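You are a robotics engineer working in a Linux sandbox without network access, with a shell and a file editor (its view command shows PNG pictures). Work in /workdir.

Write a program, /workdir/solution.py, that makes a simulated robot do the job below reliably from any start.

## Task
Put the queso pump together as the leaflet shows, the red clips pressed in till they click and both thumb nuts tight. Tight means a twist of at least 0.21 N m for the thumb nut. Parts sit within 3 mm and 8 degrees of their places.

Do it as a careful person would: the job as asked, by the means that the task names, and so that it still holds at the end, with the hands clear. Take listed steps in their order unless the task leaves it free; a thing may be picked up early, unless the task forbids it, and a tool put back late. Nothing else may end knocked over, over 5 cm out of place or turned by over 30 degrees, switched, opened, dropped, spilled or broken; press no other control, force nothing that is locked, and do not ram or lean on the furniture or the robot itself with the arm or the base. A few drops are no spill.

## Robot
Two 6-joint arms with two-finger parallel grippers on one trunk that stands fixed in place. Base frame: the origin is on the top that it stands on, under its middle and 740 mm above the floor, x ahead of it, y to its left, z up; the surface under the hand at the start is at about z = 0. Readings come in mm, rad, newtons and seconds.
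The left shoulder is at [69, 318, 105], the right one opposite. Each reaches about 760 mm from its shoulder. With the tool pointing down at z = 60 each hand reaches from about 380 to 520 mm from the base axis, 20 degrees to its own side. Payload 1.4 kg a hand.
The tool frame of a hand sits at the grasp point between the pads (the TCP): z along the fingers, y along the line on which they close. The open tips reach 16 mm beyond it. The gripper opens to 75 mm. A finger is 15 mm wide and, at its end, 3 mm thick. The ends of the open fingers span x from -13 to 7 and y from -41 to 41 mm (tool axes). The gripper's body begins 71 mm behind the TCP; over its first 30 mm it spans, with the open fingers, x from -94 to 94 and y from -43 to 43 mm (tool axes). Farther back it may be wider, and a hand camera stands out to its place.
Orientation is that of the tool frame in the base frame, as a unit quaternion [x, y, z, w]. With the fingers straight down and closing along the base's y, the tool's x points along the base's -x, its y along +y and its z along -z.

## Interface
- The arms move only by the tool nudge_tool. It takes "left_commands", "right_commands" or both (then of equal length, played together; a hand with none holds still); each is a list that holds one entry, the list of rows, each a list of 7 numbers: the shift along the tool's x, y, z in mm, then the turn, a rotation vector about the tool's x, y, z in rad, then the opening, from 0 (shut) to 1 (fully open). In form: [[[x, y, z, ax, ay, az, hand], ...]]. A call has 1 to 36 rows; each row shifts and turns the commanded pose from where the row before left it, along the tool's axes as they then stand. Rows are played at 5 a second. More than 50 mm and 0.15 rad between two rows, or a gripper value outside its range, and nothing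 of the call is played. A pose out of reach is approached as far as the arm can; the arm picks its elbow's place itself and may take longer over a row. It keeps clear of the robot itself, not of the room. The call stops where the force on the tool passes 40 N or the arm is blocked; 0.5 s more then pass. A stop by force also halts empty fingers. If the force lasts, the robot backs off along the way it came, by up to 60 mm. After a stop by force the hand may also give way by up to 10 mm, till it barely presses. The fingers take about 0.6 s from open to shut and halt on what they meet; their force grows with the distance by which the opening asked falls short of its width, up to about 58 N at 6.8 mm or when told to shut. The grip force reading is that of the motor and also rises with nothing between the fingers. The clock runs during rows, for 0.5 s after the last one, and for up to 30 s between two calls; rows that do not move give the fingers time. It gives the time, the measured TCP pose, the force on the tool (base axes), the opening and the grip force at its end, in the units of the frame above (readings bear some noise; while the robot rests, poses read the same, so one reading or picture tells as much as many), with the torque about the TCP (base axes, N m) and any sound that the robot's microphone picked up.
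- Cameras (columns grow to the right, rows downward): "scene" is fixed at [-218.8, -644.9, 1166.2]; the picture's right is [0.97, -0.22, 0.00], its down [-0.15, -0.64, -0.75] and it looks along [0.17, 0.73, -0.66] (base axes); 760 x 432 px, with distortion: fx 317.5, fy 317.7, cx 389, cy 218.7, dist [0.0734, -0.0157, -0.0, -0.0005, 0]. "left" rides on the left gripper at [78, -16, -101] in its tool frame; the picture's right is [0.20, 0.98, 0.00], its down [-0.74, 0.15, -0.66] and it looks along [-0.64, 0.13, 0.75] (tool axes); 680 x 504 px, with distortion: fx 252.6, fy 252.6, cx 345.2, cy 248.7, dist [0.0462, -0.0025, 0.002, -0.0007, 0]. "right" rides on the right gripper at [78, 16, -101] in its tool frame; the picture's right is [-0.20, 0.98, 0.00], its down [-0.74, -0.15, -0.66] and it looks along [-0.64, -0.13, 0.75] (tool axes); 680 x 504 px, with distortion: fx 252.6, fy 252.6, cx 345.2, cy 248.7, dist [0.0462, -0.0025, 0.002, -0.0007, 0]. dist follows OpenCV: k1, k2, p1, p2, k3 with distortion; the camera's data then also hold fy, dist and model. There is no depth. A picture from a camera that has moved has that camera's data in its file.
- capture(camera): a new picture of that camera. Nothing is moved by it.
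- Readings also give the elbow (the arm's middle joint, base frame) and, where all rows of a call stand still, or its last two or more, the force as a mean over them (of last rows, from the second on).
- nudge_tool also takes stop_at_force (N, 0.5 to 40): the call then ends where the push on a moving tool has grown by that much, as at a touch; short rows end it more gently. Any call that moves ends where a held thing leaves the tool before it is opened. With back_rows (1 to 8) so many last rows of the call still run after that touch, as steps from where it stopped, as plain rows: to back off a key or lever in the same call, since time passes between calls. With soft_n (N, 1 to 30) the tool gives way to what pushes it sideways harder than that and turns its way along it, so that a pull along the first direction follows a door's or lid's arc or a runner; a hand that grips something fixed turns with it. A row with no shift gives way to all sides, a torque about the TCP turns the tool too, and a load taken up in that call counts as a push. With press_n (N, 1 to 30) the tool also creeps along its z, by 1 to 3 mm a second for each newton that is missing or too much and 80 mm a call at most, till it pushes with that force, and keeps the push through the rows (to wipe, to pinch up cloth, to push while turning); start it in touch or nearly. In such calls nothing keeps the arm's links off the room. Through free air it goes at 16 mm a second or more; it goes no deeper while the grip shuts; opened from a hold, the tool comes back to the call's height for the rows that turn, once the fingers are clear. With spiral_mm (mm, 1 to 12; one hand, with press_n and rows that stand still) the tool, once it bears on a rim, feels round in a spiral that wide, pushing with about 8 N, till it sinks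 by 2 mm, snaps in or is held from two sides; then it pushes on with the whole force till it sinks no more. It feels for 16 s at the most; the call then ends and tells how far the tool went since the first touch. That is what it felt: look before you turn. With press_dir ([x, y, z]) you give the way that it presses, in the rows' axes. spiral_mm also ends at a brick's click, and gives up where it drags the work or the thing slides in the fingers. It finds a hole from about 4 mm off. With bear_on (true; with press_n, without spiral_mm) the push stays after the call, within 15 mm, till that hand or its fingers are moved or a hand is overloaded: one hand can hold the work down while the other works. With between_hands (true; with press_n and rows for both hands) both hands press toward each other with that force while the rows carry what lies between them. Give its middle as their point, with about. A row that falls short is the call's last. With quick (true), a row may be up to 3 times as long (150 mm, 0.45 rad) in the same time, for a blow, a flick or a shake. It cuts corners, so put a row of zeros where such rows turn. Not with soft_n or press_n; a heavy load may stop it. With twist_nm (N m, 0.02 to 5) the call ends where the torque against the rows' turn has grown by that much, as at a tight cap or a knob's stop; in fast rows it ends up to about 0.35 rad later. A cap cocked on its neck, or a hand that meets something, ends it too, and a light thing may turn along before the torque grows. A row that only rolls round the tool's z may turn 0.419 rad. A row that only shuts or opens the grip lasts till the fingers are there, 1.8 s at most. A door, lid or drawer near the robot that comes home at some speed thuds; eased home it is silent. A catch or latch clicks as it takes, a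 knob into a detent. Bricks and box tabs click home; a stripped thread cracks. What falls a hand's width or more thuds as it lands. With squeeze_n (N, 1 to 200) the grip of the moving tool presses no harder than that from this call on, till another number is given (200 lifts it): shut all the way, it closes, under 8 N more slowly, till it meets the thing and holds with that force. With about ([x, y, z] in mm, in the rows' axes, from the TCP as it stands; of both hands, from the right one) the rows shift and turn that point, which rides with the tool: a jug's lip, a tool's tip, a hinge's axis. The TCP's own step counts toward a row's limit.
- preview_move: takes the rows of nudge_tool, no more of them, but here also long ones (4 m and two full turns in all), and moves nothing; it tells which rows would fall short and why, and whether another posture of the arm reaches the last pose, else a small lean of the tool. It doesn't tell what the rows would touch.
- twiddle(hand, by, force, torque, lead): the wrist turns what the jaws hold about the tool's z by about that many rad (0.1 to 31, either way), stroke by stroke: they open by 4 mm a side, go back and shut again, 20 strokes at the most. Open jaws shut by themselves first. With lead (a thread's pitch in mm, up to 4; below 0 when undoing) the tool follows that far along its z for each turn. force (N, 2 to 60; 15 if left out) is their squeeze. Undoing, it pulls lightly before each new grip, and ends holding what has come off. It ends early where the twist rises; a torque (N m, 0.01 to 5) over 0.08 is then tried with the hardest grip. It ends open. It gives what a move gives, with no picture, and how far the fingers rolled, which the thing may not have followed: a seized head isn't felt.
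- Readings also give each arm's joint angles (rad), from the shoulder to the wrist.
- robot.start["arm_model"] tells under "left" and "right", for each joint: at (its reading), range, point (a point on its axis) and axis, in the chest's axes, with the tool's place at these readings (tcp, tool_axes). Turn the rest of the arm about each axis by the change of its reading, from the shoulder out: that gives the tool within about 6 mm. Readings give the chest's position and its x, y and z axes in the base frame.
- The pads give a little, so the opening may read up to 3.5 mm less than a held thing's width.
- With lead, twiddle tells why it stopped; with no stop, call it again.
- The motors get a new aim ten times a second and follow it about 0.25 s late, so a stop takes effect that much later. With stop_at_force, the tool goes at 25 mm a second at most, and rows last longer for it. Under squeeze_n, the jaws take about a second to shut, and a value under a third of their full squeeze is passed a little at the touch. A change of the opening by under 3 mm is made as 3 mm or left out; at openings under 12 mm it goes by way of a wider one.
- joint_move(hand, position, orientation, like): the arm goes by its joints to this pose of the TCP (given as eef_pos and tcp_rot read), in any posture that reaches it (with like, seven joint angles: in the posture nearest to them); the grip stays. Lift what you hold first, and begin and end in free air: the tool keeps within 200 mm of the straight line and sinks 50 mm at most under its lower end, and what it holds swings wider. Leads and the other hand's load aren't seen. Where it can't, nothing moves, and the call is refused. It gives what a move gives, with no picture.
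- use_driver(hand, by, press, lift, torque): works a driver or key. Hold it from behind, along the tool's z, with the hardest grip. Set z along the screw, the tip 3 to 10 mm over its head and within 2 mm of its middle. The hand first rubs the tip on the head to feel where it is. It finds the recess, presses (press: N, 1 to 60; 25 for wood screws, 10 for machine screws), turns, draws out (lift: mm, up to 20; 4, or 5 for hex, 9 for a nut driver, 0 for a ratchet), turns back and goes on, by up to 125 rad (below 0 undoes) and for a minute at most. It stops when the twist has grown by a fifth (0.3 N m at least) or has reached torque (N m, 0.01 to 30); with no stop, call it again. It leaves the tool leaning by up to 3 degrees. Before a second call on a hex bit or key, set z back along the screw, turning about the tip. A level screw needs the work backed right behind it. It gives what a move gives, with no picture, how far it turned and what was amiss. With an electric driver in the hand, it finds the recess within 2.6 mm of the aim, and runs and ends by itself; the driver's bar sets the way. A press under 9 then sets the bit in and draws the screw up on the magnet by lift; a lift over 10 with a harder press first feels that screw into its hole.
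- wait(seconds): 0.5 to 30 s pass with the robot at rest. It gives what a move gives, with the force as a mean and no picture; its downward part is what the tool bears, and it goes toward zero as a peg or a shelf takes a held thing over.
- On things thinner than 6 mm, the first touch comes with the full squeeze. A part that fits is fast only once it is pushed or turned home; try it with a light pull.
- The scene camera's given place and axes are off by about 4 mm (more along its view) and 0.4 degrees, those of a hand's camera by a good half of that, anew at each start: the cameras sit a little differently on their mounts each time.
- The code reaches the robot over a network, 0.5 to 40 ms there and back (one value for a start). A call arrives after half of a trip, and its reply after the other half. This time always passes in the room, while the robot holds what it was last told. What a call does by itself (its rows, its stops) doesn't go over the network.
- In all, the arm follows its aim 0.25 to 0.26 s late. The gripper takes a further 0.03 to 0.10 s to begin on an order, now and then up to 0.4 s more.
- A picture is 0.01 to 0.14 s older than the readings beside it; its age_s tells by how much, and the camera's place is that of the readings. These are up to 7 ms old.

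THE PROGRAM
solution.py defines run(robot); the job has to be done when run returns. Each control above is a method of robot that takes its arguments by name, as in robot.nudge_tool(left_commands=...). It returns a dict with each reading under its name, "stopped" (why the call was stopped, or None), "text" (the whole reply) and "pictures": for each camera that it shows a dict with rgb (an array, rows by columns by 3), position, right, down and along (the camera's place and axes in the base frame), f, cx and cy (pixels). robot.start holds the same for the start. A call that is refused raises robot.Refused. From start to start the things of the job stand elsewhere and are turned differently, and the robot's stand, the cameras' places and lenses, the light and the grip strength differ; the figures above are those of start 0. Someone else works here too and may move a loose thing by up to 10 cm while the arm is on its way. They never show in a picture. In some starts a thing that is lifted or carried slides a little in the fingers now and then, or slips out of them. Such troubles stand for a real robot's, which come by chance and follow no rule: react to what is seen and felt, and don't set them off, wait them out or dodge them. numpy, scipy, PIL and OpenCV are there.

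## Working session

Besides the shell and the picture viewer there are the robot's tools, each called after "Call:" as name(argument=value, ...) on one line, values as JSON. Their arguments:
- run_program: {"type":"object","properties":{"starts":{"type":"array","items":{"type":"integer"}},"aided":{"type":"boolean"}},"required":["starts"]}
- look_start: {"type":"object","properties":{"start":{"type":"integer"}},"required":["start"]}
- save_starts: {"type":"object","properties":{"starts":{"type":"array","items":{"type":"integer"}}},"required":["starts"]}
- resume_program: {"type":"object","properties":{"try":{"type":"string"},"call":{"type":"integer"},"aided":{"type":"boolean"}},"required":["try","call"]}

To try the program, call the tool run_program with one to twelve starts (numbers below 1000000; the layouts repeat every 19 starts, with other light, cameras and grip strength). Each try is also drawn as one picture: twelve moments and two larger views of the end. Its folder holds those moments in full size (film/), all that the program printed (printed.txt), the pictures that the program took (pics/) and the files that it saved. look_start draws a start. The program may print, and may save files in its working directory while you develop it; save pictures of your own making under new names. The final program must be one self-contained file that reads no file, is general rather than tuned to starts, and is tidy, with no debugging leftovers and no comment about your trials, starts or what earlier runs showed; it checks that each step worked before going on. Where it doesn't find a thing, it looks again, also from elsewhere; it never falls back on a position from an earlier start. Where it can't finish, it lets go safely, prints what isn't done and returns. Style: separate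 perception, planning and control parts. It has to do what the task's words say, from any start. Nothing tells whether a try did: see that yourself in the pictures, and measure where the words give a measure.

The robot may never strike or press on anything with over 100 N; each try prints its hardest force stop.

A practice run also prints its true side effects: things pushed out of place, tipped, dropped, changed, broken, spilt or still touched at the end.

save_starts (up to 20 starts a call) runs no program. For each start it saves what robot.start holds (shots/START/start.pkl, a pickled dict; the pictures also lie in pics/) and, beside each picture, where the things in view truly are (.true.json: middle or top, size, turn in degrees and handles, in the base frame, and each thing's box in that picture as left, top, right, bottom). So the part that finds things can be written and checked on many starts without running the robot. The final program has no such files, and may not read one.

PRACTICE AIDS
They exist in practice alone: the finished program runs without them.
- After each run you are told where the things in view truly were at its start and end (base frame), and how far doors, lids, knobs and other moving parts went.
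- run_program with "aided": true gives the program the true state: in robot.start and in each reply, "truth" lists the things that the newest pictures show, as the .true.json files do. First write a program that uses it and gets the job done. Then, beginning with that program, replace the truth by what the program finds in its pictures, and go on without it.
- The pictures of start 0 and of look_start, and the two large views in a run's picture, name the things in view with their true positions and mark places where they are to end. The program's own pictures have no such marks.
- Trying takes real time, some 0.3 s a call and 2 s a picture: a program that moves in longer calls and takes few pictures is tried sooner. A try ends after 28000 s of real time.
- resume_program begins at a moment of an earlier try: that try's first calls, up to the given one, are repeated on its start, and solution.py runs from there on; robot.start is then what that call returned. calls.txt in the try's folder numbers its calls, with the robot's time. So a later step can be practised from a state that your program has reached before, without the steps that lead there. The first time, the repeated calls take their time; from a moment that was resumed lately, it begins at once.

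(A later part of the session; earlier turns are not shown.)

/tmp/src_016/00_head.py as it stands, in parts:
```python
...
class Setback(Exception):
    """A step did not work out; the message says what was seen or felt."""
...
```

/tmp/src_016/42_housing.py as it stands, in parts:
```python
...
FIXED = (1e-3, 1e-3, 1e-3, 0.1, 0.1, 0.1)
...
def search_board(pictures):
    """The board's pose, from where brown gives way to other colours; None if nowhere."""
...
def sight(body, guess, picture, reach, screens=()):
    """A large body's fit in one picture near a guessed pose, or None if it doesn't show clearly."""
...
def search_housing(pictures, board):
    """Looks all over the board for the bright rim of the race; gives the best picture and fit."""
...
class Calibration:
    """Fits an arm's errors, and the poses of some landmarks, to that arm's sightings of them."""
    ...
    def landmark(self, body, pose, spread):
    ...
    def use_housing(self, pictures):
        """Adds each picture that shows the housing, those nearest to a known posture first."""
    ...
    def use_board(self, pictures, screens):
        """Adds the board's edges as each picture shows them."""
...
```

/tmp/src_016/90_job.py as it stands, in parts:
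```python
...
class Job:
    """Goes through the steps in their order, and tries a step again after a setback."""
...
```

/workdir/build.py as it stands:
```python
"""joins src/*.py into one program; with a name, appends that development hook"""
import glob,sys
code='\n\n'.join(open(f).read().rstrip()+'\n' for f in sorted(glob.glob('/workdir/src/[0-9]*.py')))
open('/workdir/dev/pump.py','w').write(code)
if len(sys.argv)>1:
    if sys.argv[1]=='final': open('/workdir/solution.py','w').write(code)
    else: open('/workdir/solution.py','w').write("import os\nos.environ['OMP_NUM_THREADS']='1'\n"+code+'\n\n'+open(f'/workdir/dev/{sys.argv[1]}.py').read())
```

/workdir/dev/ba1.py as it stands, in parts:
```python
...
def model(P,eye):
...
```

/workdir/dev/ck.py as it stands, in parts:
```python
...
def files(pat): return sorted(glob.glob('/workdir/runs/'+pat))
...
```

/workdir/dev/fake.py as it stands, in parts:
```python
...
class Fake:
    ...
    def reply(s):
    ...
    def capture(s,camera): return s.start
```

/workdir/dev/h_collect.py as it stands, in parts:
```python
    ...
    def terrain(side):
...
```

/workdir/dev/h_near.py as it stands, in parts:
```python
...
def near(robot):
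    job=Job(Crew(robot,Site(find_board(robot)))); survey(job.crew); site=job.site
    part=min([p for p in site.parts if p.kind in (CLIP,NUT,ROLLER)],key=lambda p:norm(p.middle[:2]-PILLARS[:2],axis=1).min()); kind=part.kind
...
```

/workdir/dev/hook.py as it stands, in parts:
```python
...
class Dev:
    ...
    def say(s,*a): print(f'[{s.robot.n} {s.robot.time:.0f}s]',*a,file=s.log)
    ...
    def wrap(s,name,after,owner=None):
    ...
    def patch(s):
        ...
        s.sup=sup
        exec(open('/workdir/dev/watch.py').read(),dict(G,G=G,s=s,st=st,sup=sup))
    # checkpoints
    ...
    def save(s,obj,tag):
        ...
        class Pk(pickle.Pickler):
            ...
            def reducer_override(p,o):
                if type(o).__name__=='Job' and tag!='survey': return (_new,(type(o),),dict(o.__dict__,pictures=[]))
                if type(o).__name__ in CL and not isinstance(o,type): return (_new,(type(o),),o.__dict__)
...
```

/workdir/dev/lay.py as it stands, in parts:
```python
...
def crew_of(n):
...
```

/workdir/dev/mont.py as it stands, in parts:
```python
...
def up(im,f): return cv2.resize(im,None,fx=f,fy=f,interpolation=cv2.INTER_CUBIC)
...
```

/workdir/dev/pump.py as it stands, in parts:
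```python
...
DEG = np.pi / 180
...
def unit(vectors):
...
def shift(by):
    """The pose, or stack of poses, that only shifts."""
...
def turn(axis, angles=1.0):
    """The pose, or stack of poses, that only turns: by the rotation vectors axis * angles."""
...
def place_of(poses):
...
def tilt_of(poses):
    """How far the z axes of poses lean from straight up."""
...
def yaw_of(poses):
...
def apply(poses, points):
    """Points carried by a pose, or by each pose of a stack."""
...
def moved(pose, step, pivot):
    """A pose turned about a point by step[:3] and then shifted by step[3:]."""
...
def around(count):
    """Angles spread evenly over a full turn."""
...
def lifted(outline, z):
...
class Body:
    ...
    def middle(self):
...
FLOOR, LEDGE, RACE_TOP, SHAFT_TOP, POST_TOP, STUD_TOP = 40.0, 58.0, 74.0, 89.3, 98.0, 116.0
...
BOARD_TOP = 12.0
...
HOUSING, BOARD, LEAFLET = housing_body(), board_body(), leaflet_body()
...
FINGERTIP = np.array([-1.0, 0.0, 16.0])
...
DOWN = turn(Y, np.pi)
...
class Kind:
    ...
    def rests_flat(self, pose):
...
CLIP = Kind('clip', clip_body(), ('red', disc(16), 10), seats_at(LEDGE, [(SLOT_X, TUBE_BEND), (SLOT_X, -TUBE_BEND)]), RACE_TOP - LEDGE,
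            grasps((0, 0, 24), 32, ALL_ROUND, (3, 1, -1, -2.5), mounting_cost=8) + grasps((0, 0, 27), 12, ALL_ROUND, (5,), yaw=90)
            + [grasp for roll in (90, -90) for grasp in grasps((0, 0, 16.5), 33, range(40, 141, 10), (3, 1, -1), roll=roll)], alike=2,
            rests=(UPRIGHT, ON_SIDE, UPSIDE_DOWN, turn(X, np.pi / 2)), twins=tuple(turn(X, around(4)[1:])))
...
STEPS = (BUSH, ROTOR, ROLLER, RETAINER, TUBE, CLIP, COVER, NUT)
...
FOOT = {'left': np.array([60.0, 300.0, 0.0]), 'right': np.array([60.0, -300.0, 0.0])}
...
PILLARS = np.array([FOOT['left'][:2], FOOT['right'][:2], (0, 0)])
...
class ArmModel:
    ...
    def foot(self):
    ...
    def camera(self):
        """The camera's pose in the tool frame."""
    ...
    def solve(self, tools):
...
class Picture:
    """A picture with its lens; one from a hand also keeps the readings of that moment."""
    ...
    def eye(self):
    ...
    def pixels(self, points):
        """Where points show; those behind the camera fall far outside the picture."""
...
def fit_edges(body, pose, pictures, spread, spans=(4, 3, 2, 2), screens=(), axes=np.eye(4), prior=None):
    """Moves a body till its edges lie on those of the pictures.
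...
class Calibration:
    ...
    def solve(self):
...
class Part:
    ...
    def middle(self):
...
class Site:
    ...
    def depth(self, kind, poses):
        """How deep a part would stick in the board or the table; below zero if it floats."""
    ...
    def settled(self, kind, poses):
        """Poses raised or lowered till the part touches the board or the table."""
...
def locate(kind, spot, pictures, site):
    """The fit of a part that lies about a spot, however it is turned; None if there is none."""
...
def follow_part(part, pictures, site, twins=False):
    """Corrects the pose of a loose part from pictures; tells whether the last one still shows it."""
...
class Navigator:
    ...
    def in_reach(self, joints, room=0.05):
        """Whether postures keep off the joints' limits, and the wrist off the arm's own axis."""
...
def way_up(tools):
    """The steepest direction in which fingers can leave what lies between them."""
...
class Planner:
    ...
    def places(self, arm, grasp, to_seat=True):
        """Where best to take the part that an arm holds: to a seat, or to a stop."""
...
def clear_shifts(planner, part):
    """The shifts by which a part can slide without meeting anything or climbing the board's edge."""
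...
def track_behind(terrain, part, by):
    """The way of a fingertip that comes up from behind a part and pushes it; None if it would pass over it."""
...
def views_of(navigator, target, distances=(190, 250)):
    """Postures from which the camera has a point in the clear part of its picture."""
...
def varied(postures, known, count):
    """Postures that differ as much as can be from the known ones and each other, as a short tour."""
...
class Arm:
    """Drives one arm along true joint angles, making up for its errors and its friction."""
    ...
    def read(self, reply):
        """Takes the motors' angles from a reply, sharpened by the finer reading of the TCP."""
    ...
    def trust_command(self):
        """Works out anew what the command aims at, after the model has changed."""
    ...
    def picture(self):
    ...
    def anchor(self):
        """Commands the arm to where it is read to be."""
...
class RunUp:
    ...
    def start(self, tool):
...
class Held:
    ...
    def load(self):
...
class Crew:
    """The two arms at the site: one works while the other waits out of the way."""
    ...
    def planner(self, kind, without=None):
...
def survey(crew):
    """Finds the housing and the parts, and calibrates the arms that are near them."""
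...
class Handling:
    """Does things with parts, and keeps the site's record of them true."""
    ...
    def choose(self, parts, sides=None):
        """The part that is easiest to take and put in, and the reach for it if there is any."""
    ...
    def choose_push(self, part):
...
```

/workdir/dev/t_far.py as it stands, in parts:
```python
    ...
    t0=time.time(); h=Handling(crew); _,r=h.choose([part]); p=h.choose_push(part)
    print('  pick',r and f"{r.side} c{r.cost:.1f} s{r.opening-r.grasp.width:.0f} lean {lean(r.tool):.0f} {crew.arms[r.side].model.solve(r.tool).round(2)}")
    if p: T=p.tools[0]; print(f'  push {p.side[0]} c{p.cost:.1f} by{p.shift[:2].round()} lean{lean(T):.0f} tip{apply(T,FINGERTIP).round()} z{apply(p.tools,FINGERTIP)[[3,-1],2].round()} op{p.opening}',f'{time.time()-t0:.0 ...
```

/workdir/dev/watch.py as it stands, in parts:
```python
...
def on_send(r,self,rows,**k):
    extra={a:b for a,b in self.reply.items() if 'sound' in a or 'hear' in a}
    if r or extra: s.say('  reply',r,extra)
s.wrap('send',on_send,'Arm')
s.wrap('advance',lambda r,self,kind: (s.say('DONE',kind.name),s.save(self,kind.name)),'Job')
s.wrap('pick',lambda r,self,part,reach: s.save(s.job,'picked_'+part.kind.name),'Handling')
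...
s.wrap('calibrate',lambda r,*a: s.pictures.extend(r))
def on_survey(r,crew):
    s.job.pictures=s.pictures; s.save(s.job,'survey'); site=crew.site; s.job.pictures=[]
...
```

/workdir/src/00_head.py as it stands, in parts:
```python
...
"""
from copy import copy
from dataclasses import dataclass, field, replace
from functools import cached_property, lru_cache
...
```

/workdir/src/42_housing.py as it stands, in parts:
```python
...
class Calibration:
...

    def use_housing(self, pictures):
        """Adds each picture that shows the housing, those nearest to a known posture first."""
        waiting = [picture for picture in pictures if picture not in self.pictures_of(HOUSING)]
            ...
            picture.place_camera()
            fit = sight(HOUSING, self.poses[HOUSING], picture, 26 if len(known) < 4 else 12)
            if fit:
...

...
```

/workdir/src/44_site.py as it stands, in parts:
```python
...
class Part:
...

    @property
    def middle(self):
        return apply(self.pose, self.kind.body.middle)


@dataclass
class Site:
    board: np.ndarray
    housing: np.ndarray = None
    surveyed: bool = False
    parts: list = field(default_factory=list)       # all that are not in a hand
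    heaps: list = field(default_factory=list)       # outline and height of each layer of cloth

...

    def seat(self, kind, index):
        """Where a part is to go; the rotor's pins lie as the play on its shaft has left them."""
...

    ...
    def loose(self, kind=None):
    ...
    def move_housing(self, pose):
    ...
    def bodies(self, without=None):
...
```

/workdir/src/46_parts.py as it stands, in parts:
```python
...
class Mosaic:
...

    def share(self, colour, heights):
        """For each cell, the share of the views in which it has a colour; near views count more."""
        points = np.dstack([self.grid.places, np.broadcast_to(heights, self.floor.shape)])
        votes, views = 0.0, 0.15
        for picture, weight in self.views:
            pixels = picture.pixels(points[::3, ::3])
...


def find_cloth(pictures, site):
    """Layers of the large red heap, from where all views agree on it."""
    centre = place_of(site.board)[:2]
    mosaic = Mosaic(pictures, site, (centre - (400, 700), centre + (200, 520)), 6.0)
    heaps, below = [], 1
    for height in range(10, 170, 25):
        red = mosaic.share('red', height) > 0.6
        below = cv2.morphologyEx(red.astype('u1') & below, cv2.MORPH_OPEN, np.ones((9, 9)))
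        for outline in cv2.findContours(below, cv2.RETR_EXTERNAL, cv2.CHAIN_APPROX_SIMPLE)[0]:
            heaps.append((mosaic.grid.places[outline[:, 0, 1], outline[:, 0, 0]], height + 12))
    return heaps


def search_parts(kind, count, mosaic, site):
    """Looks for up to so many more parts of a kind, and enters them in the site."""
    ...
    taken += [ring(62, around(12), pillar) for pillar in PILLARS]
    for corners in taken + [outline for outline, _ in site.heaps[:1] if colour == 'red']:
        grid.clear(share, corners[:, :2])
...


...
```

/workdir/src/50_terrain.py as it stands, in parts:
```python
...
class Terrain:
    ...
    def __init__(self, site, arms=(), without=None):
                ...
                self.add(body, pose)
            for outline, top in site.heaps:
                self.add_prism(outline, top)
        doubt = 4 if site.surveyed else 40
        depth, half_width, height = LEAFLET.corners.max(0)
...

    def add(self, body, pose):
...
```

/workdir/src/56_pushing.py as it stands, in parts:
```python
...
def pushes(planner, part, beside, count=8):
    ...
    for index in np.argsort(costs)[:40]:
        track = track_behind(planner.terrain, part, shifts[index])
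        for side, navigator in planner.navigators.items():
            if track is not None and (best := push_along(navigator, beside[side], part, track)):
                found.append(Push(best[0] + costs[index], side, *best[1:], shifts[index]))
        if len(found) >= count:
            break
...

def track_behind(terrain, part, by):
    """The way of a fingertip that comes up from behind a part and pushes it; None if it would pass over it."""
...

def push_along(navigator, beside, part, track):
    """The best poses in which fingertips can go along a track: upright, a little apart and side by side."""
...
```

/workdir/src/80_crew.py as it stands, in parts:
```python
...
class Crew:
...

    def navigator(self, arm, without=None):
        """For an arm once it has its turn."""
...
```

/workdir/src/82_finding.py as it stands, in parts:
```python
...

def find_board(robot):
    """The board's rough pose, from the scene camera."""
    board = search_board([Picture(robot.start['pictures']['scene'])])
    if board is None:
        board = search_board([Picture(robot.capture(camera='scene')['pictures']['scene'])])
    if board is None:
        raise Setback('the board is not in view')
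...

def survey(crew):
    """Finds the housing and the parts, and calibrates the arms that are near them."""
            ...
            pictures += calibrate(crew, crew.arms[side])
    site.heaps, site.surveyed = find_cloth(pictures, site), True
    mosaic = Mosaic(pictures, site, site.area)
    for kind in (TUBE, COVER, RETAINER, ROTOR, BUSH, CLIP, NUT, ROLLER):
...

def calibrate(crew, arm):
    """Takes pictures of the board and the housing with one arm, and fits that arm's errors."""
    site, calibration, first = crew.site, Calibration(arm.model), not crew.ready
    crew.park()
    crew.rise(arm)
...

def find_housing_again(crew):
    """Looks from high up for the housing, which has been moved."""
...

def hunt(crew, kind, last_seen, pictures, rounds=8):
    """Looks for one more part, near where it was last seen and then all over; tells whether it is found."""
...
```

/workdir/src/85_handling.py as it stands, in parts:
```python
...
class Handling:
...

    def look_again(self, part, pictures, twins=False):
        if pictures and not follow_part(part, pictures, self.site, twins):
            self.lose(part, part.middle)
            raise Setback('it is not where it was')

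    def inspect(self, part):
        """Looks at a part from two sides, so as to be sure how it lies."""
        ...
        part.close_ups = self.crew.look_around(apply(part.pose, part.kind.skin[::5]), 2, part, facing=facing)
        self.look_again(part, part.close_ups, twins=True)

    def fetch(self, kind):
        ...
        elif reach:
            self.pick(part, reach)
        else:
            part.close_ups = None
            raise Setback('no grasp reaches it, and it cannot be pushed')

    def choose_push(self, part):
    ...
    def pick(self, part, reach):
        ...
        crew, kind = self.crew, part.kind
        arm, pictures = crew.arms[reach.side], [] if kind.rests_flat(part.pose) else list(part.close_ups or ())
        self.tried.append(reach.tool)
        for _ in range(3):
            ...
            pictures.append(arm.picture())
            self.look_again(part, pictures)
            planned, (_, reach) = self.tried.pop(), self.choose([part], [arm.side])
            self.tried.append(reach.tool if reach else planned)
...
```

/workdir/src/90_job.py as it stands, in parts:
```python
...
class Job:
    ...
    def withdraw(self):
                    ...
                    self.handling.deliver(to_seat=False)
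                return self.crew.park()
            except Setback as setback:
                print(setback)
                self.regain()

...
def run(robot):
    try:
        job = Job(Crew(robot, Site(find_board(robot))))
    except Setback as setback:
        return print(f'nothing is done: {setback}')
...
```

```bash
cd /workdir; python3 - <<'E'
import json,glob,numpy as np
for f in sorted(glob.glob('runs/022_start67/pics/*_left.json')):
    d=json.load(open(f)); p=np.array(d['position']); r,dn,al=(np.array(d[k]) for k in ('right','down','along'))
    M=np.array([[0.20,0.98,0],[-0.74,0.15,-0.66],[-0.64,0.13,0.75]]); R=np.array([r,dn,al]).T@M; tcp=p-R@np.array([78,-16,-101])
    if min(p[1],tcp[1])<120: print(f[-13:-10],p.round(),(tcp+16*R[:,2]).round())
E
ls runs/022_start67/film; python3 -c "
import json
d=json.load(open('/workdir/shots/10/pics/000_scene.true.json'))
print([t for t in (d if isinstance(d,list) else d['things']) if 'shirt' in t['name']])"; cp runs/022_start67/film.png v.png
```

```text
012 [212. 108. 306.] [266. 164. 188.]
094 [152. 170. 170.] [111.  84.  67.]
099 [250.  30. 183.] [278. -33.  60.]
210 [393.  65. 172.] [348.  26.  44.]
213 [259. -80. 161.] [169. -91.  53.]
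215 [311. -21. 116.] [203. -96.  67.]
217 [262. -80. 147.] [172. -92.  39.]
220 [359. -20. 133.] [265. -87.  52.]
224 [332. 100. 136.] [284.  -4.  54.]
226 [174.  -2. 133.] [ 126. -107.   53.]
229 [253. 118. 172.] [263.  61.  44.]
236 [406.  36. 121.] [341. -70.  54.]
00_0s.png
01_23s.png
02_47s.png
03_89s.png
04_131s.png
05_159s.png
06_203s.png
07_240s.png
08_302s.png
09_367s.png
10_461s.png
11_529s.png
[{'name': 'loose red shirt', 'centre': [272.0, -147.0, 44.0], 'corners': [[335.0, -72.0, 61.0], [181.0, -76.0, 3.0], [208.0, -295.0, 7.0], [357.0, -249.0, 2.0]], 'top_z': 144.0, 'own_corners': [[177.0, -157.0, 5.0], [282.0, -128.0, 2.0], [192.0, -277.0, 12.0], [202.0, -88.0, 1.0]], 'lies_open': 0.12, 'neck': [383.0, -180.0, 5.0], 'box': [486, 307, 604, 432]}]
```

View /workdir/v.png

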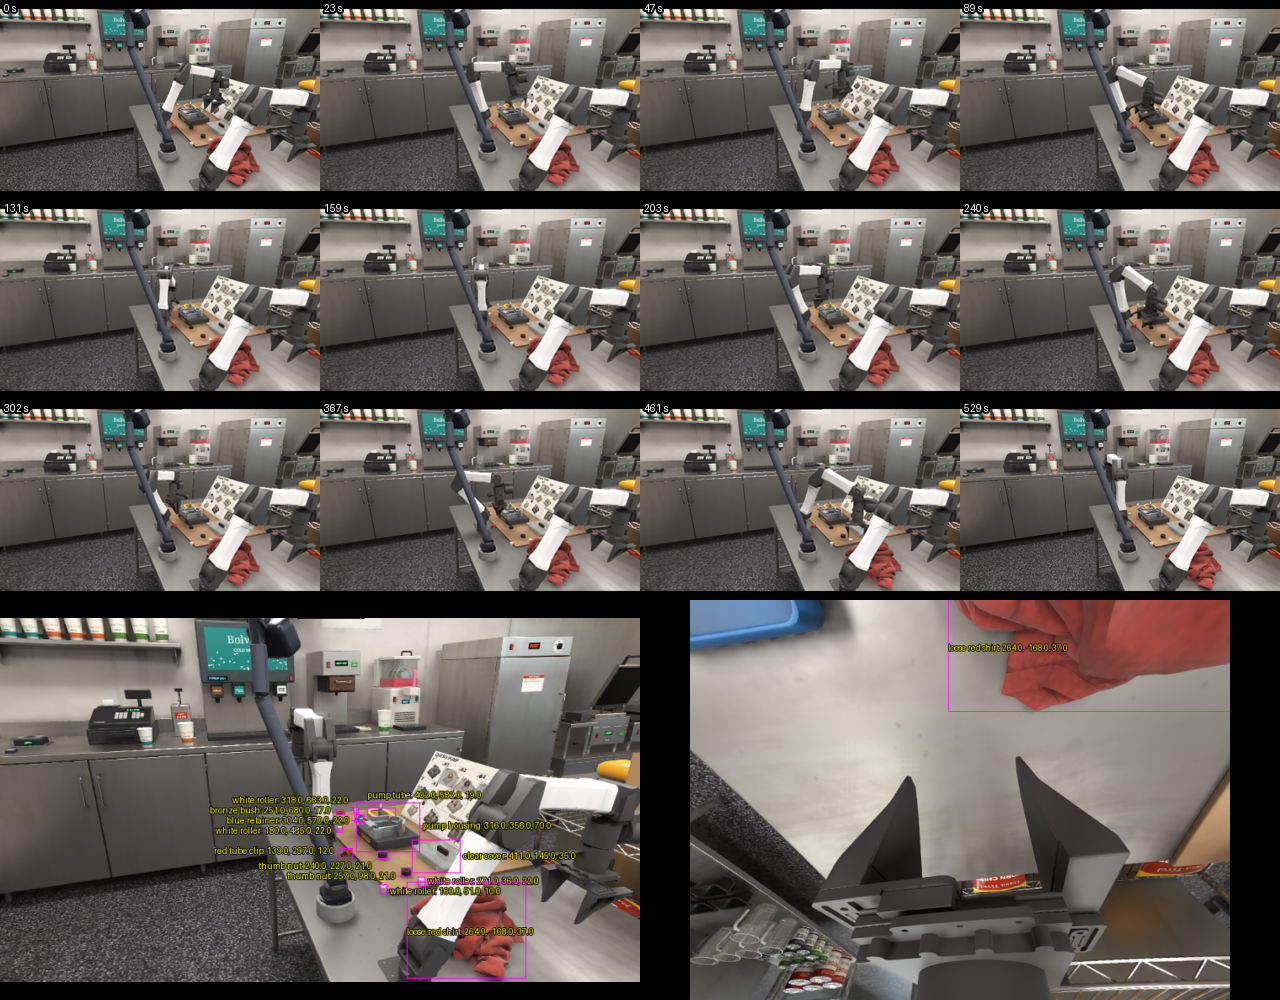

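```bash
cd /workdir; python3 - <<'E'
p='src/46_parts.py'; s=open(p).read()
s=s.replace('''    def share(self, colour, heights):
        """For each cell, the share of the views in which it has a colour; near views count more."""
        points = np.dstack([self.grid.places, np.broadcast_to(heights, self.floor.shape)])
        votes, views = 0.0, 0.15
''','''    def share(self, colour, heights, doubt=0.15):
        """For each cell, the share of the views in which it has a colour; near views count more."""
        points = np.dstack([self.grid.places, np.broadcast_to(heights, self.floor.shape)])
        votes, views = 0.0, doubt
''')
a=s.index('def find_cloth'); b=s.index('def search_parts')
s=s[:a]+'''def find_cloth(pictures, site):
    """Layers of the large red heap: they reach as far as the views leave room for it."""
    centre = place_of(site.board)[:2]
    mosaic = Mosaic(pictures, site, (centre - (400, 800), centre + (200, 620)), 6.0)
    heaps, below = [], 1
    for height in range(10, 150, 25):
        red = cv2.morphologyEx((mosaic.share('red', height, 0.005) > 0.45).astype('u1'), cv2.MORPH_CLOSE, np.ones((5, 5)))
        below = cv2.morphologyEx(red & below, cv2.MORPH_OPEN, np.ones((5, 5) if heaps else (11, 11)))
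        for outline in cv2.findContours(cv2.dilate(below, np.ones((3, 3))), cv2.RETR_EXTERNAL, cv2.CHAIN_APPROX_SIMPLE)[0]:
            heaps.append((mosaic.grid.places[outline[:, 0, 1], outline[:, 0, 0]], height + 20))
    return heaps


'''+s[b:]
open(p,'w').write(s)
E
python3 build.py; cd dev; cat > t_cloth.py <<'E'
from ck import *
import json
ims=[]
for f in files('016_*/ck_*survey.pkl')+files('015_start1/ck_*survey.pkl')+files('015_start12/ck_*survey.pkl')+files('015_start11/ck_*survey.pkl')+files('015_start5/ck_*survey.pkl')+files('015_start15/ck_*survey.pkl'):
    job=load(f); site=job.site; d=os.path.dirname(f)
    j=json.load(open(d+'/pics/000_scene.json')); j['rgb']=cv2.imread(d+'/pics/000_scene.png')[:,:,::-1].copy(); sc=Picture(j)
    heaps=find_cloth(job.pictures+[sc],site)
    n=int(d.split('start')[1])%19; t=json.load(open(f'/workdir/shots/{n}/pics/000_scene.true.json')); t=[x for x in (t if isinstance(t,list) else t['things']) if 'shirt' in x['name']]
    print(d[-11:],'true top',t and t[0]['top_z'],'old',max([h for _,h in site.heaps]+[0]),'new',max([h for _,h in heaps]+[0]),len(heaps))
    im=np.ascontiguousarray(up(sc.rgb[:,:,::-1],2))
    for hs,col in ((site.heaps[:1],(255,255,0)),(heaps,(0,255,0))):
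        for o,h in hs:
            o=cv2.convexHull(o.astype('f4'))[:,0]; cv2.polylines(im,[(sc.pixels(lifted(o,h-20 if col[0]==0 else 10))*2).astype('i4')],True,col,1)
    c=(sc.pixels(np.array(t[0]['centre'] if t else (270,-150,0),float))*2).astype(int); im=cv2.copyMakeBorder(im,200,200,200,200,0); ims.append(im[c[1]+30:c[1]+350,c[0]:c[0]+400])
cv2.imwrite('/workdir/v.png',np.vstack([np.hstack((ims+[ims[0]*0]*4)[i:i+4]) for i in range(0,len(ims),4)]))
E
OMP_NUM_THREADS=1 python3 t_cloth.py
```

```text
016_start19 true top 144.0 old 47 new 155 6
016_start21 true top [] old 47 new 155 7
016_start22 true top 144.0 old 22 new 155 7
016_start26 true top 144.0 old 47 new 155 6
016_start27 true top 144.0 old 22 new 155 6
016_start28 true top 144.0 old 122 new 155 6
016_start29 true top 144.0 old 72 new 155 6
016_start32 true top 144.0 old 97 new 155 6
016_start33 true top 144.0 old 72 new 155 9
016_start35 true top 144.0 old 72 new 155 6
016_start36 true top 144.0 old 0 new 155 7
/015_start1 true top 144.0 old 47 new 155 6
015_start12 true top 144.0 old 97 new 155 6
015_start11 true top [] old 97 new 155 7
/015_start5 true top 144.0 old 97 new 155 6
015_start15 true top 144.0 old 97 new 155 6
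```

View /workdir/v.png

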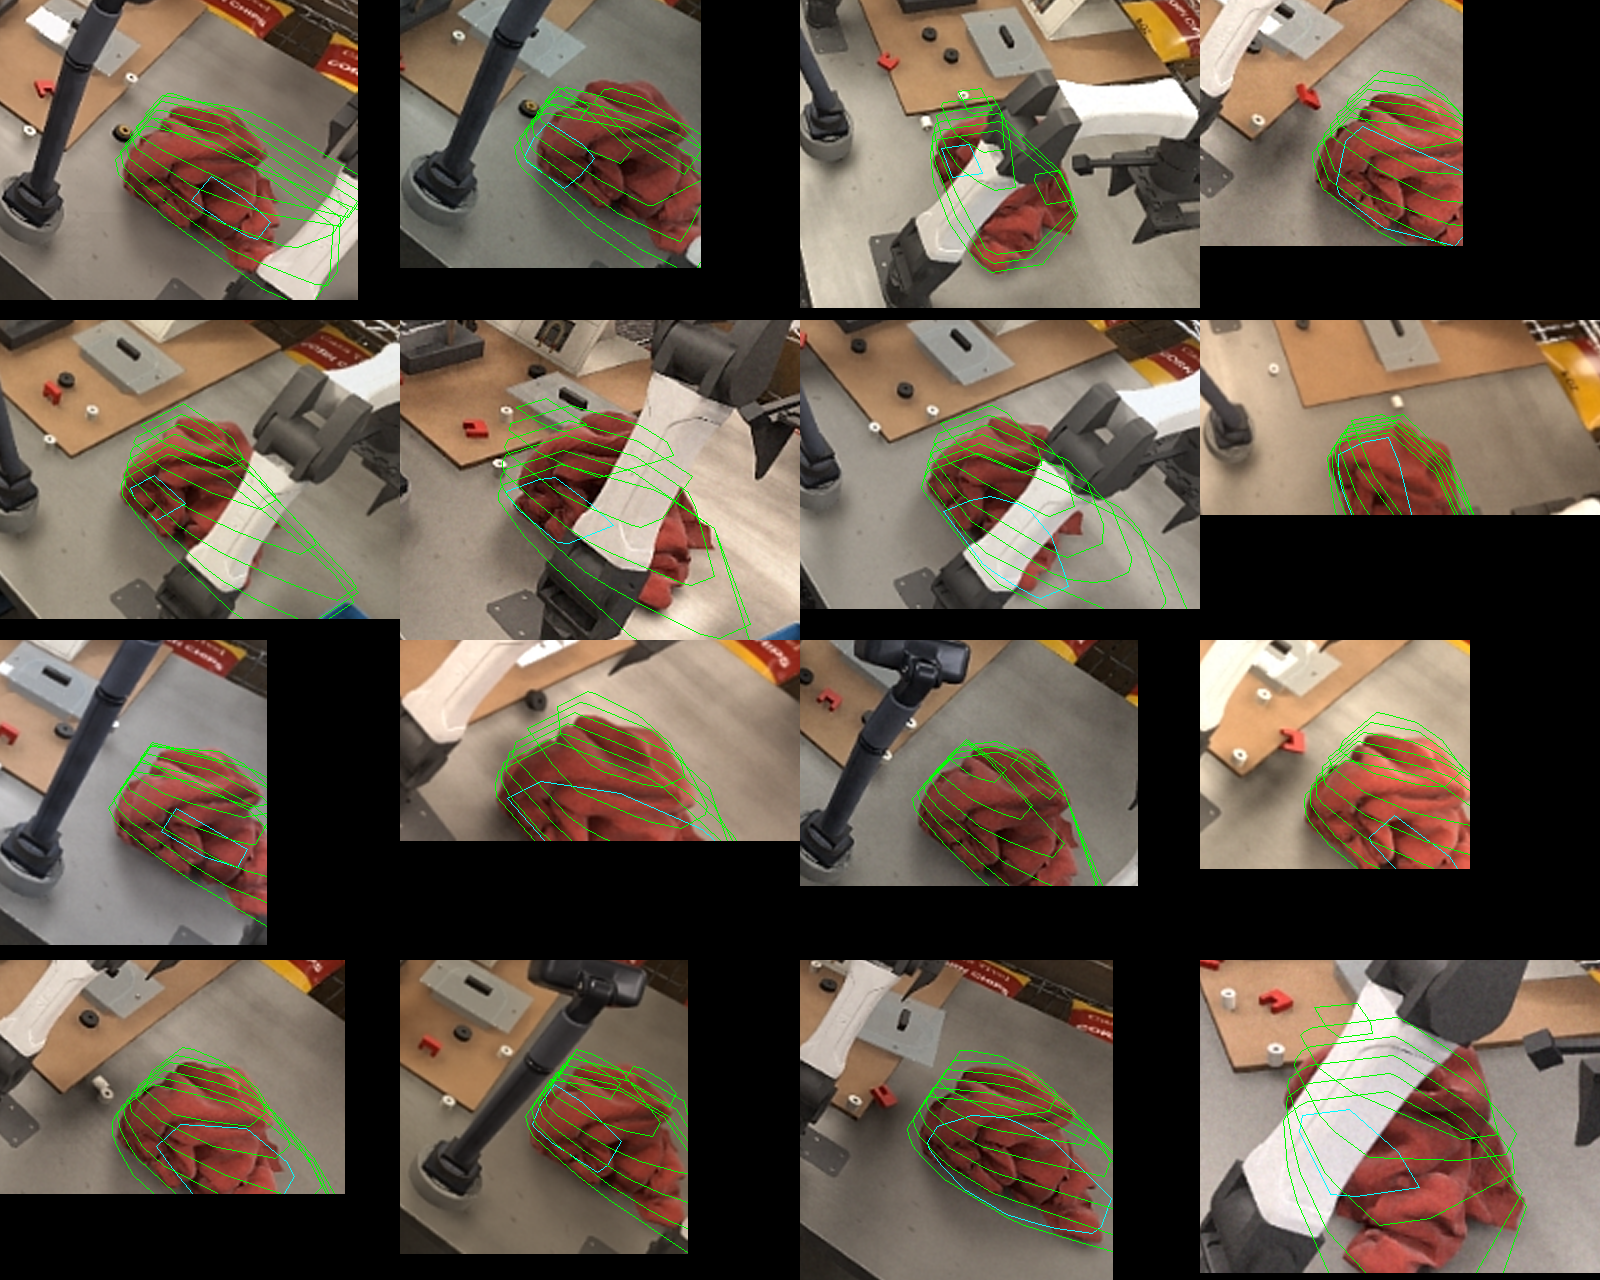

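```bash
cd /workdir/dev; cat > t_cloth2.py <<'E'
from ck import *
import json
lean=lambda T:180-tilt_of(T)/DEG
fs=files('016_*/ck_*survey.pkl')+files('015_*/ck_*survey.pkl')
for f in fs[int(sys.argv[1])::2]:
    job=load(f); crew=job.crew; site=job.site; d=os.path.dirname(f)
    j=json.load(open(d+'/pics/000_scene.json')); j['rgb']=cv2.imread(d+'/pics/000_scene.png')[:,:,::-1].copy(); sc=Picture(j)
    heaps=find_cloth(job.pictures+[sc],site); old=site.heaps
    for a in crew.arms.values(): a.aim=Crew.PARKED[a.side]; a.width=75
    base=[cv2.convexHull(o.astype('f4')) for o,h in heaps if h==30]
    for part in list(site.parts):
        gap=-max(cv2.pointPolygonTest(b,tuple(map(float,part.middle[:2])),True) for b in base)
        if gap>75: continue
        l=f'{d[-11:]} {part.kind.name} {part.middle.round()} tilt {tilt_of(part.pose)/DEG:.0f} gap {gap:.0f}:'
        allp=site.parts; site.parts=[p for p in allp if STEPS.index(p.kind)>=STEPS.index(part.kind)]
        for site.heaps in (old,heaps):
            h=Handling(crew); _,r=h.choose([part]); l+=' | '+(f"{r.side} c{r.cost:.1f} s{r.opening-r.grasp.width:.0f} lean {lean(r.tool):.0f}" if r else 'None')
        if not r or r.opening-r.grasp.width<6: p=h.choose_push(part); l+=f' push {p and (p.cost.round(1),p.shift.round())}'
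        site.parts=allp; print(l,flush=True)
E
export OMP_NUM_THREADS=1; (python3 t_cloth2.py 0 > /tmp/a.txt 2>&1 &  python3 t_cloth2.py 1 > /tmp/b.txt 2>&1; wait); cat /tmp/a.txt /tmp/b.txt
```

```text
016_start19 nut [287. -24.   9.] tilt 180 gap 22: | left c15.2 s5 lean 40 | None push (np.float64(1.8), array([110.,   0.,   0.]))
016_start22 roller [191.  -1.   9.] tilt 90 gap 45: | left c9.4 s12 lean 40 | left c9.4 s12 lean 40
015_start13 roller [352.  -6.   5.] tilt 94 gap 58: | left c10.1 s12 lean 14 | None push (np.float64(0.6), array([25.,  0.,  0.]))
015_start15 roller [200.  18.  22.] tilt 0 gap 68: | left c0.7 s14 lean 10 | left c0.7 s14 lean 10
015_start18 clip [330.   4.   7.] tilt 73 gap 57: | left c13.6 s7 lean 17 | None push (np.float64(2.3), array([140.,   0.,   0.]))
015_start18 roller [164.  13.  10.] tilt 0 gap 66: | left c0.7 s14 lean 10 | left c3.3 s12 lean 30
/015_start5 clip [ 230. -389.   12.] tilt 114 gap 60: | right c12.6 s7 lean 9 | right c22.9 s5 lean 37 push (np.float64(3.9), array([-48., -13.,   0.]))
/015_start9 roller [204. -10.  10.] tilt 0 gap 40: | left c0.7 s14 lean 10 | left c4.0 s7 lean 20
016_start21 nut [263. -20.   9.] tilt 178 gap 23: | left c12.5 s12 lean 42 | left c12.5 s12 lean 42
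016_start26 clip [ 330. -387.   13.] tilt 90 gap 64: | right c15.7 s5 lean 0 | None push (np.float64(0.9), array([ 70., -39.,   0.]))
016_start28 roller [204. -11.  10.] tilt 0 gap 39: | left c0.7 s14 lean 10 | left c3.9 s7 lean 20
016_start32 roller [350.   0.   9.] tilt 90 gap 60: | left c9.0 s14 lean 10 | left c10.7 s12 lean 30
016_start35 nut [ 351. -282.   26.] tilt 52 gap 72: | right c2.0 s14 lean 32 | right c9.8 s14 lean 28
/015_start1 clip [ 287. -386.   13.] tilt 99 gap 64: | right c11.5 s14 lean 17 | right c12.5 s12 lean 27
015_start12 roller [ 217. -427.    9.] tilt 0 gap 28: | right c1.1 s14 lean 10 | right c6.8 s12 lean 30
015_start12 roller [ 230. -410.    9.] tilt 90 gap 46: | right c7.5 s14 lean 40 | right c11.2 s12 lean 30
015_start17 roller [235.  26.  22.] tilt 0 gap 70: | left c0.7 s14 lean 0 | left c0.7 s14 lean 0
/015_start3 roller [272.  27.  16.] tilt 3 gap 71: | left c1.2 s12 lean 3 | left c1.3 s14 lean 3
```

```bash
cd /workdir; python3 - <<'E'
p='src/46_parts.py'; s=open(p).read()
s=s.replace('''        for outline in cv2.findContours(cv2.dilate(below, np.ones((3, 3))), cv2.RETR_EXTERNAL, cv2.CHAIN_APPROX_SIMPLE)[0]:
            heaps.append((mosaic.grid.places[outline[:, 0, 1], outline[:, 0, 0]], height + 20))
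''','''        for outline in cv2.findContours(below, cv2.RETR_EXTERNAL, cv2.CHAIN_APPROX_SIMPLE)[0]:
            heaps.append((mosaic.grid.places[outline[:, 0, 1], outline[:, 0, 0]], height + 12))
        below = cv2.erode(below, np.ones((3, 3)))
''')
s=s.replace("for outline, _ in site.heaps[:1] if colour == 'red']","for outline, _ in site.heaps if colour == 'red']")
open(p,'w').write(s)
E
python3 build.py; cd dev; sed -i 's/h==30/h==22/' t_cloth2.py; export OMP_NUM_THREADS=1; (python3 t_cloth2.py 0 > /tmp/a.txt 2>&1 &  python3 t_cloth2.py 1 > /tmp/b.txt 2>&1; wait); cat /tmp/a.txt /tmp/b.txt
```

```text
016_start19 nut [287. -24.   9.] tilt 180 gap 28: | left c15.2 s5 lean 40 | left c18.0 s5 lean 40 push (np.float64(1.0), array([50.,  0.,  0.]))
016_start22 roller [191.  -1.   9.] tilt 90 gap 52: | left c9.4 s12 lean 40 | left c9.4 s12 lean 40
015_start13 roller [352.  -6.   5.] tilt 94 gap 66: | left c10.1 s12 lean 14 | left c10.1 s12 lean 14
015_start18 clip [330.   4.   7.] tilt 73 gap 66: | left c13.6 s7 lean 17 | left c13.6 s7 lean 17
015_start18 roller [164.  13.  10.] tilt 0 gap 74: | left c0.7 s14 lean 10 | left c0.7 s14 lean 10
/015_start5 clip [ 230. -389.   12.] tilt 114 gap 66: | right c12.6 s7 lean 9 | right c14.4 s7 lean 18
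/015_start9 roller [204. -10.  10.] tilt 0 gap 46: | left c0.7 s14 lean 10 | left c0.7 s14 lean 10
016_start21 nut [263. -20.   9.] tilt 178 gap 29: | left c12.5 s12 lean 42 | left c12.5 s12 lean 42
016_start26 clip [ 330. -387.   13.] tilt 90 gap 70: | right c15.7 s5 lean 0 | right c15.7 s5 lean 0 push (np.float64(0.5), array([ 36., -35.,   0.]))
016_start28 roller [204. -11.  10.] tilt 0 gap 45: | left c0.7 s14 lean 10 | left c0.7 s14 lean 10
016_start32 roller [350.   0.   9.] tilt 90 gap 69: | left c9.0 s14 lean 10 | left c9.0 s14 lean 10
/015_start1 clip [ 287. -386.   13.] tilt 99 gap 70: | right c11.5 s14 lean 17 | right c11.8 s14 lean 18
015_start12 roller [ 217. -427.    9.] tilt 0 gap 34: | right c1.1 s14 lean 10 | right c1.7 s12 lean 0
015_start12 roller [ 230. -410.    9.] tilt 90 gap 52: | right c7.5 s14 lean 40 | right c9.7 s14 lean 20
```

```bash
cd /workdir/dev; cat > t_x.py <<'E'
from lay import *
crew,_=crew_of(10); site=crew.site
for p in site.parts: p.pose=site.settled(p.kind,p.pose) if site.depth(p.kind,p.pose)>1 else p.pose
for a in crew.arms.values(): a.aim=Crew.PARKED[a.side]; a.width=75
part=min(site.parts,key=lambda p:norm(p.middle[:2]-PILLARS[:2],axis=1).min()); site.parts=[p for p in site.parts if STEPS.index(p.kind)>=STEPS.index(part.kind)]
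crew.ready.append(crew.arms['right'])
pl=crew.planner(part.kind,part); bes=crew.planner(part.kind).navigators
print(place_of(site.board),yaw_of(site.board)/DEG,crew.arms['left'].model.foot[:3,3],apply(part.pose,CLIP.body.corners).min(0),apply(part.pose,CLIP.body.corners).max(0))
sh=clear_shifts(pl,part); print(sh.round()[:,:2].tolist())
by=sh[norm(sh-(6,-140,0),axis=1).argmin()]; track=track_behind(pl.terrain,part,by); print(track)
nav=pl.navigators['right']; way=unit(by)
leans = turn(Z, around(18))[:, None] @ turn(Y, np.arange(10, 61, 10) * DEG) @ turn(Z, -around(18))[:, None]
turns = (np.vstack([np.eye(4)[None], *leans])[:, None] @ turn(Z, around(24)) @ DOWN).reshape(-1, 4, 4)
lean, in_file = np.pi - tilt_of(turns), np.abs(turns[:, :3, 1] @ way)
tools = shift(track[:, None] + np.outer(6 * np.sin(lean), Z)) @ turns @ shift(-FINGERTIP)
overlap=20
tools[0] = shift(np.outer(-overlap * (0.3 * in_file + np.maximum(turns[:, :3, 2] @ way / np.cos(lean), 0)), way)) @ tools[0]
postures = nav.model.solve(np.array([shift(25 * way_up(tools[0])) @ tools[0], *tools]))
free=nav.in_reach(postures).all(0); print(free.sum(),np.unique((lean[free]/DEG).round(),return_counts=True))
for i,stn in enumerate(postures):
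    print(i,nav.free(stn[free],6,2,.5,to_robot=3).sum(),bes['right'].free(stn[free],6,2,.5,to_robot=3).sum())
E
OMP_NUM_THREADS=1 python3 t_x.py
```

```text
[425.49 357.85  -0.2 ] 2.5652147644483514 [ 60.66 300.18  -1.92] [117.27 269.79  -0.  ] [163.69 314.8   25.13]
[[5.0, 24.0], [-1.0, 25.0], [-2.0, 50.0], [-4.0, 80.0], [-5.0, 110.0], [-6.0, 140.0], [-8.0, 24.0], [-15.0, 48.0], [-13.0, 21.0], [-17.0, -18.0], [-12.0, -22.0], [-5.0, -24.0], [-11.0, -49.0], [-17.0, -78.0], [1.0, -25.0], [2.0, -50.0], [4.0, -80.0], [5.0, -110.0], [6.0, -140.0], [8.0, -24.0]]
[[138.24 330.73   3.  ]
 [139.11 311.25   3.  ]
 [139.98 291.77   3.  ]
 [140.85 272.29   3.  ]
 [141.73 252.81   3.  ]
 [142.6  233.33   3.  ]
 [143.47 213.85   3.  ]
 [144.34 194.37   3.  ]
 [145.22 174.89   3.  ]]
199 (array([30., 40., 50., 60.]), array([ 9, 45, 68, 77]))
0 8 2
1 0 0
2 1 0
3 9 0
4 15 0
5 25 25
6 33 33
7 46 46
8 54 54
9 57 57
```

```bash
cd /workdir; python3 - <<'E'
p='src/56_pushing.py'; s=open(p).read()
s=s.replace("""        track = track_behind(planner.terrain, part, shifts[index])
        for side, navigator in planner.navigators.items():
            if track is not None and (best := push_along(navigator, beside[side], part, track)):
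                found.append(Push(best[0] + costs[index], side, *best[1:], shifts[index]))
""","""        for extra, track in enumerate(tracks_behind(planner.terrain, part, shifts[index])):
            for side, navigator in planner.navigators.items():
                if best := push_along(navigator, beside[side], part, track):
                    found.append(Push(best[0] + costs[index] + extra, side, *best[1:], shifts[index]))
""")
a=s.index('def track_behind'); b=s.index('def push_along')
s=s[:a]+'''def tracks_behind(terrain, part, by):
    """The ways of a fingertip that comes up from behind a part: just over the ground, or over the board's level."""
    way, skin = unit(by), apply(part.pose, part.kind.skin)
    in_line = skin[np.abs((skin - part.middle) @ np.cross(Z, way)) < 11]
    low = part.middle + np.outer(np.linspace(-16, norm(by), 9) + ((in_line - part.middle) @ way).min(), way)
    floor = np.maximum.accumulate(terrain.height_near(low, 10)[::-1])[::-1]
    low[:, 2] = np.r_[floor[0], floor[:-1]] + 3
    high = np.maximum(low, (-np.inf, -np.inf, BOARD_TOP + 2))
    tracks = [low] * int(low[-1, 2] < terrain.height_near(low[-1] + 15 * way, 0) + 8) + [high] * int(low[0, 2] < high[0, 2])
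    return [track for track in tracks if track[0, 2] < in_line[:, 2].max() - 5]


'''+s[b:]
open(p,'w').write(s)

p='src/42_housing.py'; s=open(p).read()
s=s.replace('''    def use_housing(self, pictures):
        """Adds''','''    def use_housing(self, pictures, screens=()):
        """Adds''')
s=s.replace("picture, 26 if len(known) < 4 else 12)","picture, 26 if len(known) < 4 else 12, screens)")
open(p,'w').write(s)

p='src/44_site.py'; s=open(p).read()
s=s.replace('''    def seat(self, kind, index):''','''    @contextmanager
    def in_doubt(self):
        """For a while, the arms keep as high above everything as they do before the survey."""
        before, self.surveyed = self.surveyed, False
        try:
            yield
        finally:
            self.surveyed = before

    def seat(self, kind, index):''')
open(p,'w').write(s)
p='src/00_head.py'; s=open(p).read()
s=s.replace("from copy import copy\n","from contextlib import contextmanager\nfrom copy import copy\n")
open(p,'w').write(s)

p='src/50_terrain.py'; s=open(p).read()
s=s.replace('''            for outline, top in site.heaps:
                self.add_prism(outline, top)
''','''        for outline, top in site.heaps:
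            self.add_prism(outline, top)
''')
open(p,'w').write(s)

p='src/80_crew.py'; s=open(p).read()
s=s.replace('''    def navigator(self, arm, without=None):''','''    @property
    def spare(self):
        """The arm that is not calibrated, if there is one."""
        return next((arm for arm in self.arms.values() if arm not in self.ready), None)

    def wake(self, arm):
        """Gives an arm its first turn."""
        self.park()
        self.rise(arm)
        arm.anchor()

    def navigator(self, arm, without=None):''')
open(p,'w').write(s)

p='src/82_finding.py'; s=open(p).read()
s=s.replace('''    site.heaps, site.surveyed = find_cloth(pictures, site), True
''','''    site.heaps, site.surveyed = find_cloth(pictures + [overview], site), True
''')
s=s.replace('def survey(crew):','def survey(crew, overview):')
s=s.replace('''            pass


def calibrate(''','''            pass
    for part in site.loose():
        if crew.spare and norm(part.middle - FOOT[crew.ready[0].side]) < AT_FOOT:
            calibrate_far(crew, crew.spare, part.middle)


def calibrate(''')
s=s.replace('''    crew.park()
    crew.rise(arm)
    arm.anchor()
''','''    crew.wake(arm)
''')
s=s.replace('''def find_board(robot):
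    """The board's rough pose, from the scene camera."""
    board = search_board([Picture(robot.start['pictures']['scene'])])
    if board is None:
        board = search_board([Picture(robot.capture(camera='scene')['pictures']['scene'])])
''','''AT_FOOT = 95                         # a part this near to an arm's foot may need the other arm


def find_board(robot, overview):
    """The board's rough pose, from the scene camera."""
    board = search_board([overview])
    if board is None:
        board = search_board([Picture(robot.capture(camera='scene')['pictures']['scene'])])
''')
a=s.index('def find_housing_again'); b=s.index('def hunt')
s=s[:a]+'''def calibrate_far(crew, arm, place):
    """Fits the errors of an arm that is needed at a place far from it, on the housing and the board as known."""
    site, calibration = crew.site, Calibration(arm.model)
    crew.park()
    with site.in_doubt():
        crew.wake(arm)
        targets = (apply(site.housing, RACE_TOP * Z), place)
        views = np.vstack([views_of(crew.navigator(arm), target, (300, 350, 400, 450)) for target in targets])
        pictures = crew.pictures_from(arm, varied(views, [arm.aim], 12))
        crew.park()
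    screens = site.bodies()[1:]
    found = [(picture, sight(HOUSING, site.housing, picture, 34, screens)) for picture in pictures[::2]]
    found = [(picture, fit) for picture, fit in found if fit]
    if not found:
        raise Setback(f'the housing is not in view of the {arm.side} arm')
    calibration.landmark(HOUSING, site.housing, FIXED)
    calibration.landmark(BOARD, site.board, FIXED)
    calibration.add(HOUSING, *max(found, key=lambda pair: pair[1].support))
    calibration.solve()
    calibration.use_housing(pictures, screens)
    for _ in range(3):
        calibration.use_board(pictures, site.furniture)
    arm.trust_command()
    crew.ready.append(arm)


def find_housing_again(crew):
    """Looks from high up for the housing, which has been moved."""
    site, arm, pictures = crew.site, crew.working, []
    for distances in ((250, 300), (300, 360)):
        with site.in_doubt():
            views = views_of(crew.navigator(arm), apply(site.housing, RACE_TOP * Z), distances)
            pictures += crew.pictures_from(arm, varied(views, [arm.aim], 3))
        _, fit = search_housing(pictures, site.board)
        if fit:
            level = shift((*place_of(fit.pose)[:2], site.housing[2, 3])) @ turn(Z, yaw_of(fit.pose))
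            return site.move_housing(fit_edges(HOUSING, level, pictures, (0.01, 0.01, 0.2, 30, 30, 1)).pose)
    raise Setback('the housing is not in view')


'''+s[b:]
open(p,'w').write(s)

p='src/85_handling.py'; s=open(p).read()
s=s.replace('''        self.look_again(part, part.close_ups, twins=True)
''','''        if part.close_ups and not follow_part(part, part.close_ups, self.site, twins=True):
            self.lose(part, part.middle)
            fit = locate(part.kind, part.pose if part.kind.large else shift(part.middle), part.close_ups, self.site)
            if fit is None:
                raise Setback('it is not where it was')
            part.pose, self.last_seen = fit.pose, None
            self.site.parts.append(part)
''')
s=s.replace('''    def look_again(self, part, pictures, twins=False):
        if pictures and not follow_part(part, pictures, self.site, twins):
            self.lose(part, part.middle)
            raise Setback('it is not where it was')

''','')
s=s.replace('''            self.look_again(part, pictures)
''','''            if not follow_part(part, pictures, self.site):
                self.lose(part, part.middle)
                raise Setback('it is not where it was')
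''')
s=s.replace('''        arm, pictures = crew.arms[reach.side], [] if kind.rests_flat(part.pose) else list(part.close_ups or ())
''','''        arm = crew.arms[reach.side]
        pictures = [picture for picture in part.close_ups or () if picture.arm is arm.model and not kind.rests_flat(part.pose)]
''')
s=s.replace('''            self.pick(part, reach)
        else:
''','''            self.pick(part, reach)
        elif self.crew.spare:
            calibrate_far(self.crew, self.crew.spare, part.middle)
        else:
''')
open(p,'w').write(s)

p='src/90_job.py'; s=open(p).read()
s=s.replace('''    try:
        job = Job(Crew(robot, Site(find_board(robot))))''','''    overview = Picture(robot.start['pictures']['scene'])
    try:
        job = Job(Crew(robot, Site(find_board(robot, overview))))''')
s=s.replace("survey(job.crew)","survey(job.crew, overview)")
open(p,'w').write(s)

p='dev/watch.py'; s=open(p).read()
s=s.replace("def on_survey(r,crew):","def on_survey(r,crew,*a):")
s=s.replace("    if r or extra: s.say('  reply',r,extra)","    if r or extra: s.say('  reply',r,extra)\n    if r=='fell short': s.say('   TEXT',self.reply['text'][:330].replace('\\n',' '),'rows',len(rows),'motors',self.motors); s.save((s.job,rows,getattr(s,'trail',None)),'short')")
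s+='''
pl=Arm.play
def play(self,postures,rest=0): s.trail=(self.aim,self.command,np.array(postures),self.opening,self.width); return pl(self,postures,rest)
Arm.play=play
s.wrap('calibrate_far',lambda r,crew,arm,place: s.say('far arm',(arm.model.errors[:9]/DEG).round(1),arm.model.errors[9:12].round(1)))
def on_use_board(r,self,*a): s.say('  calib',[sum(b is k for b,*_ in self.sightings) for k in (HOUSING,BOARD)])
s.wrap('use_board',on_use_board,'Calibration')
'''
open(p,'w').write(s)
p='dev/h_near.py'; s=open(p).read()
s=s.replace("job=Job(Crew(robot,Site(find_board(robot)))); survey(job.crew)","ov=Picture(robot.start['pictures']['scene']); job=Job(Crew(robot,Site(find_board(robot,ov)))); survey(job.crew,ov)")
open(p,'w').write(s)
p='dev/hook.py'; s=open(p).read()
s=s.replace("return (_new,(type(o),),dict(o.__dict__,pictures=[]))","return (_new,(type(o),),dict({k:v for k,v in o.__dict__.items() if not callable(v)},pictures=[]))")
open(p,'w').write(s)
E
python3 build.py h_near; cd dev; export OMP_NUM_THREADS=1; (python3 t_push.py 10 > /tmp/a.txt 2>&1 &  python3 t_far.py 10 11 > /tmp/b.txt 2>&1; wait); cat /tmp/a.txt /tmp/b.txt
```

```text
10 clip [140. 292.  12.]
   err[-4.  3.  1.] views [42] pick None | l c11.5 by[  8. -24.] lean30 tip[127. 334.   6.] z[6. 6.] op6  8s
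   err[6. 2. 2.] views [31] pick None | l c3.0 by[   6. -140.] lean20 tip[138. 334.   5.] z[5. 5.] op6  4s
   err[-3.  1. -1.] views [46] pick None | l c11.7 by[ 5. 24.] lean30 tip[131. 249.   6.] z[6. 6.] op6  9s
   err[-1.  3. -7.] views [27] pick None | l c4.2 by[   6. -140.] lean20 tip[138. 331.  16.] z[16. 16.] op6  6s
   err[ 2.  8. -3.] views [26] pick None | l c8.9 by[   6. -140.] lean30 tip[138. 335.  17.] z[17. 17.] op6  7s
10 clip [140. 292.  12.] [(array([ 175., -312.]), array([ 319., -132.]), 22), (array([ 187., -264.]), array([ 289., -132.]), 47)]
  housing views [(190, 0), (250, 0), (300, 3), (350, 7), (400, 10), (450, 11), (500, 8)]
  part views [(190, 0), (250, 0), (300, 0), (350, 12), (400, 14), (450, 11), (500, 10)]
  pick right c15.6 s5 lean 39 [ 1.35  0.96 -0.66  0.75  0.47 -0.99]
  push l c3.2 by[   6. -140.] lean20 tip[138. 331.  16.] z[16. 16.] op10 8s
11 nut [117. 236.   9.] [(array([ 176., -180.]), array([266., -66.]), 72), (array([ 176., -180.]), array([254., -66.]), 97)]
  housing views [(190, 0), (250, 0), (300, 4), (350, 8), (400, 9), (450, 11), (500, 8)]
  part views [(190, 0), (250, 0), (300, 2), (350, 16), (400, 14), (450, 12), (500, 8)]
  pick right c12.4 s5 lean 40 [ 1.18  0.97 -0.5   0.96  0.7   1.8 ]
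  push r c2.1 by[  -1. -110.] lean20 tip[117. 271.   5.] z[5. 5.] op10 6s
```

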